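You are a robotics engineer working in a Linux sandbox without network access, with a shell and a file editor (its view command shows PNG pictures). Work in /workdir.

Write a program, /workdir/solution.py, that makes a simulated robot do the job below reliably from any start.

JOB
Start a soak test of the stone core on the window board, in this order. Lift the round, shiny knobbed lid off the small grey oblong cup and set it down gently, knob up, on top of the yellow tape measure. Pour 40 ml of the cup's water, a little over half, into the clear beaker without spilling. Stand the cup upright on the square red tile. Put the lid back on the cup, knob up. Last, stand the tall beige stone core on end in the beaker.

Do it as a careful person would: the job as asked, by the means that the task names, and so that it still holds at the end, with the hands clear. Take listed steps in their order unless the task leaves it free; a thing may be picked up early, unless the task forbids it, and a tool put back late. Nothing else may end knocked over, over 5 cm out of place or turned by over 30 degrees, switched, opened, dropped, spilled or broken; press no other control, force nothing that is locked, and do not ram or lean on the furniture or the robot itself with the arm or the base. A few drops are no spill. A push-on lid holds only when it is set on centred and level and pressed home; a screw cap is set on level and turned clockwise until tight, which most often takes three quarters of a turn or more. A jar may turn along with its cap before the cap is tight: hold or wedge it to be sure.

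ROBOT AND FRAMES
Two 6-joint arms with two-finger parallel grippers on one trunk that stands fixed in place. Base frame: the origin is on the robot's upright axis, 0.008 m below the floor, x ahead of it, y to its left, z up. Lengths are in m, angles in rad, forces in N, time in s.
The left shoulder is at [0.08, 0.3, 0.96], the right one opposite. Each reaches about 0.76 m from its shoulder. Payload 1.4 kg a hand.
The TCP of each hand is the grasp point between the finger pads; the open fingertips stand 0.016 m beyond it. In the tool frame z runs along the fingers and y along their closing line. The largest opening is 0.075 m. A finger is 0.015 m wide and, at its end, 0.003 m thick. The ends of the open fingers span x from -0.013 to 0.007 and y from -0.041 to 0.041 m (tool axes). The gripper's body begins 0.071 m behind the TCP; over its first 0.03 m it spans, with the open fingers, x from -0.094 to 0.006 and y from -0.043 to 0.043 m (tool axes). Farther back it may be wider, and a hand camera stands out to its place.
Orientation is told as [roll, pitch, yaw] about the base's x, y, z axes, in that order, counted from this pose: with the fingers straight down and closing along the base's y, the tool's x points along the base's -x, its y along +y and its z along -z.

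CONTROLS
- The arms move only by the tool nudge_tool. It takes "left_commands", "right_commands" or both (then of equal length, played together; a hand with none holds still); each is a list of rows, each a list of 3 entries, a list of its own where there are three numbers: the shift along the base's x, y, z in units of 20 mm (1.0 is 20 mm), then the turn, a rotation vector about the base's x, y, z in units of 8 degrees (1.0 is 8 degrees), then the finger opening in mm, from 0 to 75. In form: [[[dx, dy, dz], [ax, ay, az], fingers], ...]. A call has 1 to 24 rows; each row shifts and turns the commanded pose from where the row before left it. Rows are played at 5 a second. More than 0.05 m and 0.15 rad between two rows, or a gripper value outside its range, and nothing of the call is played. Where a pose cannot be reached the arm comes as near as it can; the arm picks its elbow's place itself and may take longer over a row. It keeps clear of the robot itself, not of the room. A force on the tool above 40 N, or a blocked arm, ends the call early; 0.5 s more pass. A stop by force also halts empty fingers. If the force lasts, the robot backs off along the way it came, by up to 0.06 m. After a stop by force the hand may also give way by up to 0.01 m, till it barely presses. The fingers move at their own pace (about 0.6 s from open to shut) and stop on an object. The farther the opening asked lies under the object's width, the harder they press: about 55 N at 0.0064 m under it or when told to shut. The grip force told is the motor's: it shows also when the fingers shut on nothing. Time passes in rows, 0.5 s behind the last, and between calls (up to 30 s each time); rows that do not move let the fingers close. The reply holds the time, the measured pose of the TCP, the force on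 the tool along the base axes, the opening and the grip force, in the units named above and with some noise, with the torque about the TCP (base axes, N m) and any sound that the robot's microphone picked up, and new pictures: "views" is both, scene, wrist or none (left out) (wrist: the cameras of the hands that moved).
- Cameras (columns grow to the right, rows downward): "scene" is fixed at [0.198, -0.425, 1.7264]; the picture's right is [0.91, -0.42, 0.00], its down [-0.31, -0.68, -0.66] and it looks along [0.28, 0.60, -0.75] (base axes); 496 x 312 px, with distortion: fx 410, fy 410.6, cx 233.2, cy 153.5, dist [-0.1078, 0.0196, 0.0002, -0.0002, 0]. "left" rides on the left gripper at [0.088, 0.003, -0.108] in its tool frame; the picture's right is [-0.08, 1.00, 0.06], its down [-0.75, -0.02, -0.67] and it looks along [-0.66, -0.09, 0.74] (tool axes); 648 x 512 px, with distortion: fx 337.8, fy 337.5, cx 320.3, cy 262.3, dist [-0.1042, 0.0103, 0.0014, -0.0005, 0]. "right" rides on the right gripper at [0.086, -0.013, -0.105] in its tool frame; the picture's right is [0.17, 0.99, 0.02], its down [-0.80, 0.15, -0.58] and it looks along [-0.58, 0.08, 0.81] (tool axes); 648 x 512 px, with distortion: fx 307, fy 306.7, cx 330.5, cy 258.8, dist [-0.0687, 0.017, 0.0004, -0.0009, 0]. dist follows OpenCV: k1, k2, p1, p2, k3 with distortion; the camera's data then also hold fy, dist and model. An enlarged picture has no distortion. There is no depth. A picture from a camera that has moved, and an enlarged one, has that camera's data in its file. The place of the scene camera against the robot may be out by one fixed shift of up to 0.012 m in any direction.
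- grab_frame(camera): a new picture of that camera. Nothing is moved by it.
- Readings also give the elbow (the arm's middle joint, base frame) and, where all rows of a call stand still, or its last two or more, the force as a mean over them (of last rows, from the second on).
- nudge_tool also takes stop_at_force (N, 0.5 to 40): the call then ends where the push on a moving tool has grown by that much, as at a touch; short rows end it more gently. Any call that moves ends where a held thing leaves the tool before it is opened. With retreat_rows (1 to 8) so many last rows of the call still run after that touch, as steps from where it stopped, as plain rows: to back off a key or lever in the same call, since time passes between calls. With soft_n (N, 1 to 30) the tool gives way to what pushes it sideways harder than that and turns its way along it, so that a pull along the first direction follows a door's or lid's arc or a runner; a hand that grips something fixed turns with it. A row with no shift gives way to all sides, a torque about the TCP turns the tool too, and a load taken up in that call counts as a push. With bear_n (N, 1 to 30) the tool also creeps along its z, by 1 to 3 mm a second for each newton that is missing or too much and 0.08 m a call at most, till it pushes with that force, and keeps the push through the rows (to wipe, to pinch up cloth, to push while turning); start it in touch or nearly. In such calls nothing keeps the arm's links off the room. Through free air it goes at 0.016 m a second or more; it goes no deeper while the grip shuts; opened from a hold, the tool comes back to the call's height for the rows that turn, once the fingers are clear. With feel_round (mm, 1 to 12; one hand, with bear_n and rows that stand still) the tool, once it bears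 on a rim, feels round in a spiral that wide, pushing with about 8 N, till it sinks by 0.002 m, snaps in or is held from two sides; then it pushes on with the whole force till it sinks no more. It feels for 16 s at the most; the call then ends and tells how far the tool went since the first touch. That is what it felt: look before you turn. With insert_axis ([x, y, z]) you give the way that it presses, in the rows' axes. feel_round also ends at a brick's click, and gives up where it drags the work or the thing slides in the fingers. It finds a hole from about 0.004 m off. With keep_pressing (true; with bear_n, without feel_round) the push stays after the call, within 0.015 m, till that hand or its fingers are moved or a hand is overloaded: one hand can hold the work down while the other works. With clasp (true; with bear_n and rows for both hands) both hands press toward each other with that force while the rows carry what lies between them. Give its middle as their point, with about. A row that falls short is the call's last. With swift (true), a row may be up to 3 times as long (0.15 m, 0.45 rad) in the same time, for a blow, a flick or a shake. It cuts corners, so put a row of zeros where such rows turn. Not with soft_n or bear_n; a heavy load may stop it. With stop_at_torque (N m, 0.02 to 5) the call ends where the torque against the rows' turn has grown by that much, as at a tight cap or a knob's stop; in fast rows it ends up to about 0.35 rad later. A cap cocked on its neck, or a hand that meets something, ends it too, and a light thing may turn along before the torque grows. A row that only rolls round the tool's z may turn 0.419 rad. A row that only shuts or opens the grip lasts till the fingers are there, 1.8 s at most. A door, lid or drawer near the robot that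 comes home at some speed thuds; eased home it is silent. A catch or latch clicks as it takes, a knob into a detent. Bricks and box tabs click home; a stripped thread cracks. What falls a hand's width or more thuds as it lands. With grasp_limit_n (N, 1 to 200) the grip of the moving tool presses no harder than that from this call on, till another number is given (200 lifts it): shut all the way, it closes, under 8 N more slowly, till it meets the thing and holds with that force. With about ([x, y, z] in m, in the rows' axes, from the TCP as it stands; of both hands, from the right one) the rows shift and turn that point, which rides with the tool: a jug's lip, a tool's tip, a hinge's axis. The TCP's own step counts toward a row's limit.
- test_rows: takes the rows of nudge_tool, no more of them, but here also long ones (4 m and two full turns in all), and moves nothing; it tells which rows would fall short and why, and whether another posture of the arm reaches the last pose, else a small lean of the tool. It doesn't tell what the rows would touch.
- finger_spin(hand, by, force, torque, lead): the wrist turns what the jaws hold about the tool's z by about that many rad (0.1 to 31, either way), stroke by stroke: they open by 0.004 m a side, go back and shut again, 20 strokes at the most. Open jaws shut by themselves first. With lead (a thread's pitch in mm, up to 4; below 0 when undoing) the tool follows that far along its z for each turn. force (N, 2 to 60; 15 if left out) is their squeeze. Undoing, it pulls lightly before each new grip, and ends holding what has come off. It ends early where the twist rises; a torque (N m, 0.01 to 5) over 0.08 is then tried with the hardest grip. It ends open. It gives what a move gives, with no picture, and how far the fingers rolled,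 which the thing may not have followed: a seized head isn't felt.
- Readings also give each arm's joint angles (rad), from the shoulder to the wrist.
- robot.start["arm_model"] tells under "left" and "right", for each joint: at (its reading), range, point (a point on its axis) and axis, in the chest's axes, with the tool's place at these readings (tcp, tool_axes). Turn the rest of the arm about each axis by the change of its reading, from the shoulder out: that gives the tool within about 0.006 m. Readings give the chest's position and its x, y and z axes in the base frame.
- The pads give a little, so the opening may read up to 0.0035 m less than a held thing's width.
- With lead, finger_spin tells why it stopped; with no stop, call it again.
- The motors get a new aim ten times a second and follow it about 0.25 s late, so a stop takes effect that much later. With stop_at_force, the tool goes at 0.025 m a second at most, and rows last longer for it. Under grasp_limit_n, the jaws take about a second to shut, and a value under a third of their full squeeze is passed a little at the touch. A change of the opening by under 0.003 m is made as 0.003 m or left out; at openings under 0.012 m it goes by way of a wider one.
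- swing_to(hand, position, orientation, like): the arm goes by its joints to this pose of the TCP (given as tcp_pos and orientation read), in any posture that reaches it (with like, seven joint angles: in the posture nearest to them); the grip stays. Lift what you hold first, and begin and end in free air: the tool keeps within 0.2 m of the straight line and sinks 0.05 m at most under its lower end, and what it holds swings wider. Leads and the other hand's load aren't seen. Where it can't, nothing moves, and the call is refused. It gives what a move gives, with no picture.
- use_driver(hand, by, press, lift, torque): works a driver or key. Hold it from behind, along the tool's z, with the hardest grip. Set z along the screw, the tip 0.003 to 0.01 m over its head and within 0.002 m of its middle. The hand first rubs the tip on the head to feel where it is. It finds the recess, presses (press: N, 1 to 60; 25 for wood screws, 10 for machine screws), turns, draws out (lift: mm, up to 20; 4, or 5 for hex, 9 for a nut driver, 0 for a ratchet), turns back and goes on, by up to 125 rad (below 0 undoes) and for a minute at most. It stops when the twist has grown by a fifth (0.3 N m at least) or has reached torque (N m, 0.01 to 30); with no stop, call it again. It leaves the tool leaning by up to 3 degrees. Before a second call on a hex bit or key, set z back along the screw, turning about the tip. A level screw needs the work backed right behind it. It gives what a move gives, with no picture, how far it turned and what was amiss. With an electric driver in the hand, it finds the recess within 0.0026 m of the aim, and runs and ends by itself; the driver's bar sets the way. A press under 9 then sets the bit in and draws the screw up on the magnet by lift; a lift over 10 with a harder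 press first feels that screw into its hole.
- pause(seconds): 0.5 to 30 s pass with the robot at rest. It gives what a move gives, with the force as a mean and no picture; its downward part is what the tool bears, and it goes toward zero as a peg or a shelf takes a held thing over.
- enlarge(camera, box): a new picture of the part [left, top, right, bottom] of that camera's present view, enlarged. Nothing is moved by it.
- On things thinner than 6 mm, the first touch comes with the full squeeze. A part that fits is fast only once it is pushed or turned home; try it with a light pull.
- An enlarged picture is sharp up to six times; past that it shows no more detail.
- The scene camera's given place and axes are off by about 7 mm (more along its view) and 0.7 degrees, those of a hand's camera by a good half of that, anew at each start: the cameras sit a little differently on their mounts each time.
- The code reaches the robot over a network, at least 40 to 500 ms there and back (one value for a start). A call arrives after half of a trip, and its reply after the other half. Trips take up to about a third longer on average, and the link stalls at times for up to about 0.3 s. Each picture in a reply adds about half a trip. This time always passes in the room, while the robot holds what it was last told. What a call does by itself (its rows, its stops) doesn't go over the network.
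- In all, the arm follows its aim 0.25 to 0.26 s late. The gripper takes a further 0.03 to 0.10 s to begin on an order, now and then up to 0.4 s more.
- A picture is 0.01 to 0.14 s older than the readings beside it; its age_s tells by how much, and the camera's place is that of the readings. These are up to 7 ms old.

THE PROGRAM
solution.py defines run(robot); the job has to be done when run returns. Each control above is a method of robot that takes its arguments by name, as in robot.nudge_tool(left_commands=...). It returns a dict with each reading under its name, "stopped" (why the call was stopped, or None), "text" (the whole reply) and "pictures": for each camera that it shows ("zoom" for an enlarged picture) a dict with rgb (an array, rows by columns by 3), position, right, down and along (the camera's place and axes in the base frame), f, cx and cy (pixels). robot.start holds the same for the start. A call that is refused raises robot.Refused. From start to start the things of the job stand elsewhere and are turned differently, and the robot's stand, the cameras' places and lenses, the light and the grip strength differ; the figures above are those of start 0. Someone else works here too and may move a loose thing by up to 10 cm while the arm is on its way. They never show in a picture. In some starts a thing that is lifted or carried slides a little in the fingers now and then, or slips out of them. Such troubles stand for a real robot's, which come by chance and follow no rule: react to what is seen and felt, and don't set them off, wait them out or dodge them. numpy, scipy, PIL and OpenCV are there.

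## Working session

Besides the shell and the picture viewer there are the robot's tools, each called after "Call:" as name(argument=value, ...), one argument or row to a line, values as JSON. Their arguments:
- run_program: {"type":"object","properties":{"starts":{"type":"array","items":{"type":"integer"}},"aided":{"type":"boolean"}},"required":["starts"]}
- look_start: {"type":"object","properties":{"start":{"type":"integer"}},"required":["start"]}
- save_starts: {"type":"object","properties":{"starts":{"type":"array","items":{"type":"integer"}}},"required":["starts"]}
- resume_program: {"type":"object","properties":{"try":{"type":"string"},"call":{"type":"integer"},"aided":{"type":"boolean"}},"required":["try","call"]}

Start 0 reads:
time_s: 0.0
left_tcp_pos: [0.3049, 0.299, 0.8876]
left_orientation: [-0.007, 0.002, -0.007]
left_wrist_force: [0.0, -0.7, 0.6]
left_moment: [0.02, -0.02, 0.0]
left_opening: 0.075
left_grasp_force: 0.0
left_joint angles: [0.002, 0.134, 0.0, 2.058, 0.951, 1.564, -0.005]
left_elbow: [0.115, 0.2999, 1.2221]
right_tcp_pos: [0.2971, -0.2472, 0.8845]
right_orientation: [-0.011, 0.006, -0.002]
right_wrist_force: [0.3, 0.3, -0.2]
right_moment: [0.0, -0.05, 0.0]
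right_opening: 0.075
right_grasp_force: 0.0
right_joint angles: [0.19, 0.133, 0.0, 2.073, 0.942, 1.58, 0.192]
right_elbow: [0.114, -0.29, 1.2221]
chest position: [-0.0, -0.0001, 0.9599]
chest axes: [[1.0, 0.0, 0.0], [0.0, 1.0, 0.0], [0.0, 0.0, 1.0]]
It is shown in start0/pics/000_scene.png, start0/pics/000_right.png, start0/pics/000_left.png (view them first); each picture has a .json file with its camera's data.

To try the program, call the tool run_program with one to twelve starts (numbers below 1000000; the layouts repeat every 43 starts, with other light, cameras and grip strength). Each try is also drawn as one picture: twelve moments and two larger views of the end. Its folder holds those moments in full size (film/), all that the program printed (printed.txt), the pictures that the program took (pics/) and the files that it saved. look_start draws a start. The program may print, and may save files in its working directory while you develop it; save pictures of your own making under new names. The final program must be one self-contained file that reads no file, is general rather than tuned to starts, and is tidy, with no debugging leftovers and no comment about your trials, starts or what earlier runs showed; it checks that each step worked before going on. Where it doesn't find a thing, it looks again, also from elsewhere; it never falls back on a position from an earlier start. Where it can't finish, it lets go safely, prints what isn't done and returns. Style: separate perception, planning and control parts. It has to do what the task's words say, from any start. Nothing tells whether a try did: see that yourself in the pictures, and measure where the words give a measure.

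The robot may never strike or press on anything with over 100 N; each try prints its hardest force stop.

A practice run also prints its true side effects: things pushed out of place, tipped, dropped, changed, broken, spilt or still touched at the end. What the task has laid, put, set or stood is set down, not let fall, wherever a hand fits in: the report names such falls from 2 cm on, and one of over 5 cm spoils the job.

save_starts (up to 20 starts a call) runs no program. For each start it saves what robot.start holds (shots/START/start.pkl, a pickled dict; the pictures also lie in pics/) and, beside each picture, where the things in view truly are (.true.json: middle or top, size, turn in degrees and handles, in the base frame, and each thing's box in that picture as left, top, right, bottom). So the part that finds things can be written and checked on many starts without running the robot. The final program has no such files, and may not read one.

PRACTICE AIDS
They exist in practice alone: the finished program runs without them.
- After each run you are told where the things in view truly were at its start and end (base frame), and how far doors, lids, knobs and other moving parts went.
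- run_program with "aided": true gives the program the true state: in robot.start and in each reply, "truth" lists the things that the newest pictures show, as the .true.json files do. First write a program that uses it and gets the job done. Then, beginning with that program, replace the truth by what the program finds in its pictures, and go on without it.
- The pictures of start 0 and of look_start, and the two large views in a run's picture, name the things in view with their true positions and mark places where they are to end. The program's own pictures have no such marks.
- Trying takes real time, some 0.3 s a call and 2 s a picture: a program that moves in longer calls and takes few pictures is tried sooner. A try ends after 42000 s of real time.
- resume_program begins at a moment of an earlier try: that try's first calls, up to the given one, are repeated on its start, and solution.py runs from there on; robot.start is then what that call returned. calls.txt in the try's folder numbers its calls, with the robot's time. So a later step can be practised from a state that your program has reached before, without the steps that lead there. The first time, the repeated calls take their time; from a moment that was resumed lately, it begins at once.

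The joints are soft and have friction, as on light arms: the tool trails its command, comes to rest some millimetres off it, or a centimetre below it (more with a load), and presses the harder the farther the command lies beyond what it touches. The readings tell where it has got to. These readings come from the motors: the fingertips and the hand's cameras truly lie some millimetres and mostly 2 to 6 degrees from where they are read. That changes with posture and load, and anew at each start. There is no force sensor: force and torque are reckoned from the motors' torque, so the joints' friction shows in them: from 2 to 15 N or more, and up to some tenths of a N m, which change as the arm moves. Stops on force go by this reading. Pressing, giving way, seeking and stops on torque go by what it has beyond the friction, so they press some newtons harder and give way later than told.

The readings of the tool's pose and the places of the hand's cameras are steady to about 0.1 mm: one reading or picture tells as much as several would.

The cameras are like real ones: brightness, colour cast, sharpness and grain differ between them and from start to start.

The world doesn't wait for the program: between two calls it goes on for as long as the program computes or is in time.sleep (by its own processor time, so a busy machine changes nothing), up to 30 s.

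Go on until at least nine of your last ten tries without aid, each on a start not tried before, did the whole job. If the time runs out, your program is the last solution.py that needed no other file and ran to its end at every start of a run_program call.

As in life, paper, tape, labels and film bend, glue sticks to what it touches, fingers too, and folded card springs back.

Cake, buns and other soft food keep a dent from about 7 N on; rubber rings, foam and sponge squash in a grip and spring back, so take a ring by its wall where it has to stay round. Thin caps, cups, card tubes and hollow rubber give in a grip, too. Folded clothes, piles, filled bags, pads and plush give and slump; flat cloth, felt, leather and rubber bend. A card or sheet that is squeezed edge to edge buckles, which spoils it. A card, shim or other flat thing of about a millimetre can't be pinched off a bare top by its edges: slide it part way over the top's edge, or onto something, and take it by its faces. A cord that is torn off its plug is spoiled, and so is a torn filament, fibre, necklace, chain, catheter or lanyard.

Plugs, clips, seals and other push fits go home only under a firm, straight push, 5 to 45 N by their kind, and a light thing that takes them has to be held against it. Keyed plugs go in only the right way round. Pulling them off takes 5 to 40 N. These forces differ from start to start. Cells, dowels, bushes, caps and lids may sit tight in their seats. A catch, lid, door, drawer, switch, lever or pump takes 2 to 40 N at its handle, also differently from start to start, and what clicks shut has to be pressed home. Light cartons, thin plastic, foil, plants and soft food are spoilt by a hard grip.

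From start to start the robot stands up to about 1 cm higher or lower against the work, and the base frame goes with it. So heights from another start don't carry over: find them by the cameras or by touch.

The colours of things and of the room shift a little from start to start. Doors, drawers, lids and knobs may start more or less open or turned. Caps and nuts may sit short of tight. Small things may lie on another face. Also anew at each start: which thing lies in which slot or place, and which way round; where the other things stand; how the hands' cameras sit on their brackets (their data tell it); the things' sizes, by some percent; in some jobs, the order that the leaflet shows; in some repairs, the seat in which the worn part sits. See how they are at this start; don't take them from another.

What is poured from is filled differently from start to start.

```bash
cd /workdir; ls -laR . | head -50; cat start0/pics/*.json; nproc; free -g; python3 -c "import cv2,scipy,numpy;print(cv2.__version__,scipy.__version__,numpy.__version__)"; pip list 2>/dev/null
```

```text
.:
total 16
drwxr-xr-x  4 agent agent 4096 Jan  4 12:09 .
drwxr-xr-x 22 root  root  4096 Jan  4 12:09 ..
drwxr-xr-x  2 agent agent 4096 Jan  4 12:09 pics
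drwxr-xr-x  3 agent agent 4096 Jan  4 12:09 start0

./pics:
total 8
drwxr-xr-x 2 agent agent 4096 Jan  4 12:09 .
drwxr-xr-x 4 agent agent 4096 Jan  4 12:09 ..

./start0:
total 12
drwxr-xr-x 3 agent agent 4096 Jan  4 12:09 .
drwxr-xr-x 4 agent agent 4096 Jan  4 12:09 ..
drwxr-xr-x 2 agent agent 4096 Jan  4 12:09 pics

./start0/pics:
total 1176
drwxr-xr-x 2 agent agent   4096 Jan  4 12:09 .
drwxr-xr-x 3 agent agent   4096 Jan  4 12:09 ..
-rw-r--r-- 1 agent agent    277 Jan  1  1970 000_left.json
-rw-r--r-- 1 agent agent 428933 Jan  1  1970 000_left.png
-rw-r--r-- 1 agent agent    278 Jan  1  1970 000_right.json
-rw-r--r-- 1 agent agent 478897 Jan  1  1970 000_right.png
-rw-r--r-- 1 agent agent    275 Jan  1  1970 000_scene.json
-rw-r--r-- 1 agent agent 270623 Jan  1  1970 000_scene.png
{"position": [0.2179, 0.3029, 0.996], "right": [0.0813, 0.9947, -0.0624], "down": [0.7473, -0.0193, 0.6641], "along": [0.6595, -0.1007, -0.745], "f": 337.8, "cx": 320.3, "cy": 262.3, "fy": 337.5, "dist": [-0.1042, 0.0103, 0.0014, -0.0005, 0], "model": "radial", "age_s": 0.041}{"position": [0.2127, -0.2587, 0.9897], "right": [-0.1667, 0.9855, -0.0326], "down": [0.8011, 0.1547, 0.5781], "along": [0.5749, 0.0702, -0.8152], "f": 307.0, "cx": 330.5, "cy": 258.8, "fy": 306.7, "dist": [-0.0687, 0.017, 0.0004, -0.0009, 0], "model": "radial", "age_s": 0.015}{"position": [0.198, -0.425, 1.7264], "right": [0.9085, -0.4178, 0.0], "down": [-0.314, -0.6829, -0.6596], "along": [0.2756, 0.5993, -0.7516], "f": 410.0, "cx": 233.2, "cy": 153.5, "fy": 410.6, "dist": [-0.1078, 0.0196, 0.0002, -0.0002, 0], "model": "radial", "age_s": 0.024}2
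               total        used        free      shared  buff/cache   available
Mem:               3           0           3           0           0           3
Swap:              0           0           0
4.12.0 1.16.1 2.3.5
```

View /workdir/start0/pics/000_scene.png

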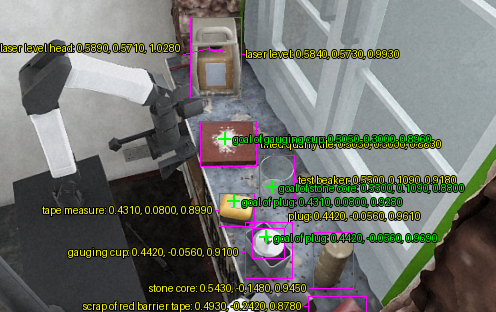

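View /workdir/start0/pics/000_right.png

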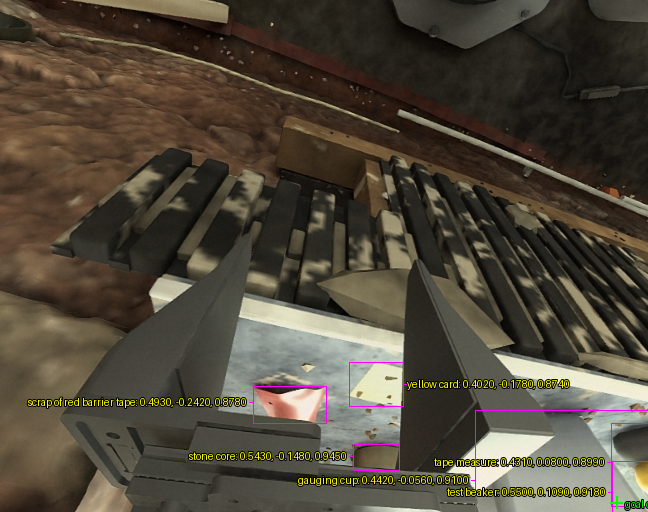

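View /workdir/start0/pics/000_left.png

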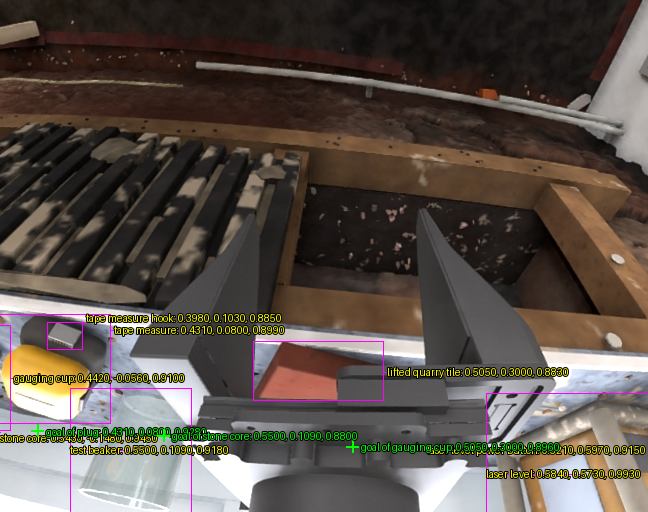

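Call:
save_starts(
  starts=[0,1,2,3,4,5,6,7,8,9,10,11,12,13,14,15,16,17,18,19],
)

```text
shots/0: start.pkl, pics/000_scene.true.json, pics/000_right.true.json, pics/000_left.true.json
shots/1: start.pkl, pics/000_scene.true.json, pics/000_right.true.json, pics/000_left.true.json
shots/2: start.pkl, pics/000_scene.true.json, pics/000_right.true.json, pics/000_left.true.json
shots/3: start.pkl, pics/000_scene.true.json, pics/000_right.true.json, pics/000_left.true.json
shots/4: start.pkl, pics/000_scene.true.json, pics/000_right.true.json, pics/000_left.true.json
shots/5: start.pkl, pics/000_scene.true.json, pics/000_right.true.json, pics/000_left.true.json
shots/6: start.pkl, pics/000_scene.true.json, pics/000_right.true.json, pics/000_left.true.json
shots/7: start.pkl, pics/000_scene.true.json, pics/000_right.true.json, pics/000_left.true.json
shots/8: start.pkl, pics/000_scene.true.json, pics/000_right.true.json, pics/000_left.true.json
shots/9: start.pkl, pics/000_scene.true.json, pics/000_right.true.json, pics/000_left.true.json
shots/10: start.pkl, pics/000_scene.true.json, pics/000_right.true.json, pics/000_left.true.json
shots/11: start.pkl, pics/000_scene.true.json, pics/000_right.true.json, pics/000_left.true.json
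shots/12: start.pkl, pics/000_scene.true.json, pics/000_right.true.json, pics/000_left.true.json
shots/13: start.pkl, pics/000_scene.true.json, pics/000_right.true.json, pics/000_left.true.json
shots/14: start.pkl, pics/000_scene.true.json, pics/000_right.true.json, pics/000_left.true.json
shots/15: start.pkl, pics/000_scene.true.json, pics/000_right.true.json, pics/000_left.true.json
shots/16: start.pkl, pics/000_scene.true.json, pics/000_right.true.json, pics/000_left.true.json
shots/17: start.pkl, pics/000_scene.true.json, pics/000_right.true.json, pics/000_left.true.json
shots/18: start.pkl, pics/000_scene.true.json, pics/000_right.true.json, pics/000_left.true.json
shots/19: start.pkl, pics/000_scene.true.json, pics/000_right.true.json, pics/000_left.true.json
```

```bash
cd /workdir; cat shots/0/pics/000_scene.true.json; echo; python3 -c "
import pickle
d=pickle.load(open('shots/0/start.pkl','rb'))
for k,v in d.items():
    if k=='pictures':
        for c,p in v.items(): print(c,{a:(b if a!='rgb' else b.shape) for a,b in p.items()})
    else: print(k,repr(v))
"; ls shots/0/pics
```

```text
{"time_s": 0.0, "things": [{"name": "plug", "centre": [0.442, -0.056, 0.961], "size": [0.068, 0.068, 0.027], "yaw": 100.0, "tilt": 0, "foot_top_z": [0.948, 0.975], "handles": [[0.442, -0.056, 0.97]], "box": [252, 228, 284, 258]}, {"name": "tape measure", "centre": [0.431, 0.08, 0.899], "size": [0.079, 0.062, 0.052], "yaw": 145.0, "tilt": 0, "foot_top_z": [0.873, 0.925], "box": [219, 193, 254, 226]}, {"name": "gauging cup", "centre": [0.442, -0.056, 0.91], "size": [0.1, 0.06, 0.075], "yaw": 100.0, "tilt": 0, "foot_top_z": [0.873, 0.948], "box": [245, 222, 292, 278]}, {"name": "test beaker", "centre": [0.55, 0.109, 0.918], "size": [0.082, 0.08, 0.09], "yaw": 87.0, "tilt": 0, "foot_top_z":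 [0.873, 0.963], "box": [259, 155, 294, 202]}, {"name": "lifted quarry tile", "centre": [0.505, 0.3, 0.883], "size": [0.15, 0.15, 0.02], "yaw": 157.0, "tilt": 0, "foot_top_z": [0.873, 0.893], "box": [200, 121, 256, 166]}, {"name": "stone core", "centre": [0.543, -0.148, 0.945], "size": [0.056, 0.056, 0.145], "yaw": -9.0, "tilt": 0, "foot_top_z": [0.873, 1.018], "box": [313, 232, 353, 288]}, {"name": "yellow card", "centre": [0.402, -0.178, 0.874], "corners": [[0.424, -0.208, 0.873], [0.43, -0.154, 0.873], [0.381, -0.148, 0.873], [0.374, -0.202, 0.873]], "top_z": 0.874, "own_corners": [[0.381, -0.148, 0.873], [0.374, -0.202, 0.873], [0.424, -0.208, 0.873], [0.43, -0.154, 0.873]], "lies_open": 1.0}, {"name": "scrap of red barrier tape", "centre": [0.493, -0.242, 0.878], "corners": [[0.572, -0.258, 0.875], [0.567, -0.209, 0.873], [0.414, -0.227, 0.873], [0.421, -0.278, 0.877]], "top_z": 0.889, "own_corners": [[0.414, -0.227, 0.873], [0.421, -0.278, 0.877], [0.572, -0.258, 0.875], [0.567, -0.209, 0.873]], "lies_open": 0.81, "box": [308, 296, 366, 327]}, {"name": "tape measure hook", "centre": [0.398, 0.103, 0.885], "moves": "slides", "axis": [-0.82, 0.57, 0.0], "now": -0.0, "shut_open": [0.0, 0.07]}, {"name": "laser level power button", "centre": [0.521, 0.597, 0.915], "handles": [[0.517, 0.598, 0.915]], "moves": "slides", "axis": [0.93, -0.36, 0.0], "now": -0.0, "shut_open": [0.0, 0.003]}, {"name": "laser level", "centre": [0.584, 0.573, 0.993], "size": [0.165, 0.155, 0.241], "yaw": -111.0, "tilt": 0, "foot_top_z": [0.873, 1.114], "box": [190, 17, 241, 97]}, {"name": "laser level head", "centre": [0.589, 0.571, 1.028], "moves": "turns", "axis": [0.0, 0.0, 1.0], "pivot": [0.589, 0.571, 1.013], "now": 0.0, "shut_open": [0.0, 360.0], "box": [209, 45, 223, 50]}]}
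stopped None
text 'time_s: 0.0\nleft_tcp_pos: [0.3049, 0.299, 0.8876]\nleft_orientation: [-0.007, 0.002, -0.007]\nleft_wrist_force: [0.0, -0.7, 0.6]\nleft_moment: [0.02, -0.02, 0.0]\nleft_opening: 0.075\nleft_grasp_force: 0.0\nleft_joint angles: [0.002, 0.134, 0.0, 2.058, 0.951, 1.564, -0.005]\nleft_elbow: [0.115, 0.2999, 1.2221]\nright_tcp_pos: [0.2971, -0.2472, 0.8845]\nright_orientation: [-0.011, 0.006, -0.002]\nright_wrist_force: [0.3, 0.3, -0.2]\nright_moment: [0.0, -0.05, 0.0]\nright_opening: 0.075\nright_grasp_force: 0.0\nright_joint angles: [0.19, 0.133, 0.0, 2.073, 0.942, 1.58, 0.192]\nright_elbow: [0.114, -0.29, 1.2221]\nchest position: [-0.0, -0.0001, 0.9599]\nchest axes: [[1.0, 0.0, 0.0], [0.0, 1.0, 0.0], [0.0, 0.0, 1.0]]'
time_s 0.0
left_tcp_pos [0.3049, 0.299, 0.8876]
left_orientation [-0.007, 0.002, -0.007]
left_wrist_force [0.0, -0.7, 0.6]
left_moment [0.02, -0.02, 0.0]
left_opening 0.075
left_grasp_force 0.0
left_joint angles [0.002, 0.134, 0.0, 2.058, 0.951, 1.564, -0.005]
left_elbow [0.115, 0.2999, 1.2221]
right_tcp_pos [0.2971, -0.2472, 0.8845]
right_orientation [-0.011, 0.006, -0.002]
right_wrist_force [0.3, 0.3, -0.2]
right_moment [0.0, -0.05, 0.0]
right_opening 0.075
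right_grasp_force 0.0
right_joint angles [0.19, 0.133, 0.0, 2.073, 0.942, 1.58, 0.192]
right_elbow [0.114, -0.29, 1.2221]
chest position [-0.0, -0.0001, 0.9599]
chest axes [[1.0, 0.0, 0.0], [0.0, 1.0, 0.0], [0.0, 0.0, 1.0]]
scene {'position': array([ 0.198 , -0.425 ,  1.7264]), 'right': array([ 0.9085, -0.4178,  0.    ]), 'down': array([-0.314 , -0.6829, -0.6596]), 'along': array([ 0.2756,  0.5993, -0.7516]), 'f': 410.0, 'cx': 233.2, 'cy': 153.5, 'fy': 410.6, 'dist': array([-0.1078,  0.0196,  0.0002, -0.0002,  0.    ]), 'model': 'radial', 'age_s': 0.024, 'rgb': (312, 496, 3)}
right {'position': array([ 0.2127, -0.2587,  0.9897]), 'right': array([-0.1667,  0.9855, -0.0326]), 'down': array([0.8011, 0.1547, 0.5781]), 'along': array([ 0.5749,  0.0702, -0.8152]), 'f': 307.0, 'cx': 330.5, 'cy': 258.8, 'fy': 306.7, 'dist': array([-0.0687,  0.017 ,  0.0004, -0.0009,  0.    ]), 'model': 'radial', 'age_s': 0.015, 'rgb': (512, 648, 3)}
left {'position': array([0.2179, 0.3029, 0.996 ]), 'right': array([ 0.0813,  0.9947, -0.0624]), 'down': array([ 0.7473, -0.0193,  0.6641]), 'along': array([ 0.6595, -0.1007, -0.745 ]), 'f': 337.8, 'cx': 320.3, 'cy': 262.3, 'fy': 337.5, 'dist': array([-0.1042,  0.0103,  0.0014, -0.0005,  0.    ]), 'model': 'radial', 'age_s': 0.041, 'rgb': (512, 648, 3)}
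arm_model {'left': {'at': [0.00105, 0.13422, 0.0, 2.05827, 0.95086, 1.56451, -0.00559], 'range': [[-2.58309, 3.01942], [-1.53589, 2.05949], [0.0, 0.0], [0.03491, 3.05433], [-1.53589, 1.53589], [0.03491, 3.10669], [-2.05949, 2.05949]], 'point': [[0.06, 0.3, -0.0409], [0.08, 0.3, 0.0], [0.08, 0.3, 0.0], [0.1153, 0.2999, 0.2616], [0.3494, 0.2997, 0.1677], [0.3888, 0.2997, 0.0937], [0.3492, 0.2995, 0.0584]], 'axis': [[0.0, 0.0, -1.0], [0.001, 1.0, 0.0], [0.0, 0.0, 0.0], [0.001, 1.0, 0.0], [0.001, 1.0, 0.0], [1.0, -0.001, -0.0018], [0.0018, 0.0063, 1.0]], 'slides': [False, False, False, False, False, False, False], 'tcp': [0.305, 0.299, -0.0725], 'tool_axes': [[-1.0, 0.0066, 0.0017], [0.0066, 1.0, -0.0063], [-0.0018, -0.0063, -1.0]]}, 'right': {'at': [0.19042, 0.13282, 0.0, 2.07363, 0.94283, 1.57987, 0.19216], 'range': [[-2.58309, 3.01942], [-1.53589, 2.05949], [0.0, 0.0], [0.03491, 3.05433], [-1.53589, 1.53589], [0.03491, 3.10669], [-2.05949, 2.05949]], 'point': [[0.06, -0.3, -0.0409], [0.0796, -0.2962, 0.0], [0.0796, -0.2962, 0.0], [0.1139, -0.2896, 0.2617], [0.3425, -0.2455, 0.1645], [0.3808, -0.2382, 0.0902], [0.3418, -0.246, 0.0552]], 'axis': [[0.0, 0.0, 1.0], [-0.1892, 0.9819, 0.0], [0.0, 0.0, 0.0], [-0.1892, 0.9819, 0.0], [-0.1892, 0.9819, 0.0], [-0.9819, -0.1892, 0.0076], [-0.0058, -0.0103, -0.9999]], 'slides': [False, False, False, False, False, False, False], 'tcp': [0.297, -0.2473, -0.0755], 'tool_axes': [[-1.0, 0.0017, 0.0058], [0.0017, 0.9999, -0.0103], [-0.0058, -0.0103, -0.9999]]}}
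000_left.json
000_left.png
000_left.true.json
000_right.json
000_right.png
000_right.true.json
000_scene.json
000_scene.png
000_scene.true.json
```

```bash
cd /workdir; mkdir -p tmp; python3 -c "
import cv2,numpy as np
ims=[cv2.imread(f'shots/{i}/pics/000_scene.png') for i in range(12)]
cv2.imwrite('tmp/a.png',np.vstack([np.hstack(ims[i*3:i*3+3]) for i in range(4)]))
cv2.imwrite('tmp/b.png',cv2.resize(ims[0],None,fx=3,fy=3,interpolation=cv2.INTER_CUBIC))
"
```

```text
(no output)
```

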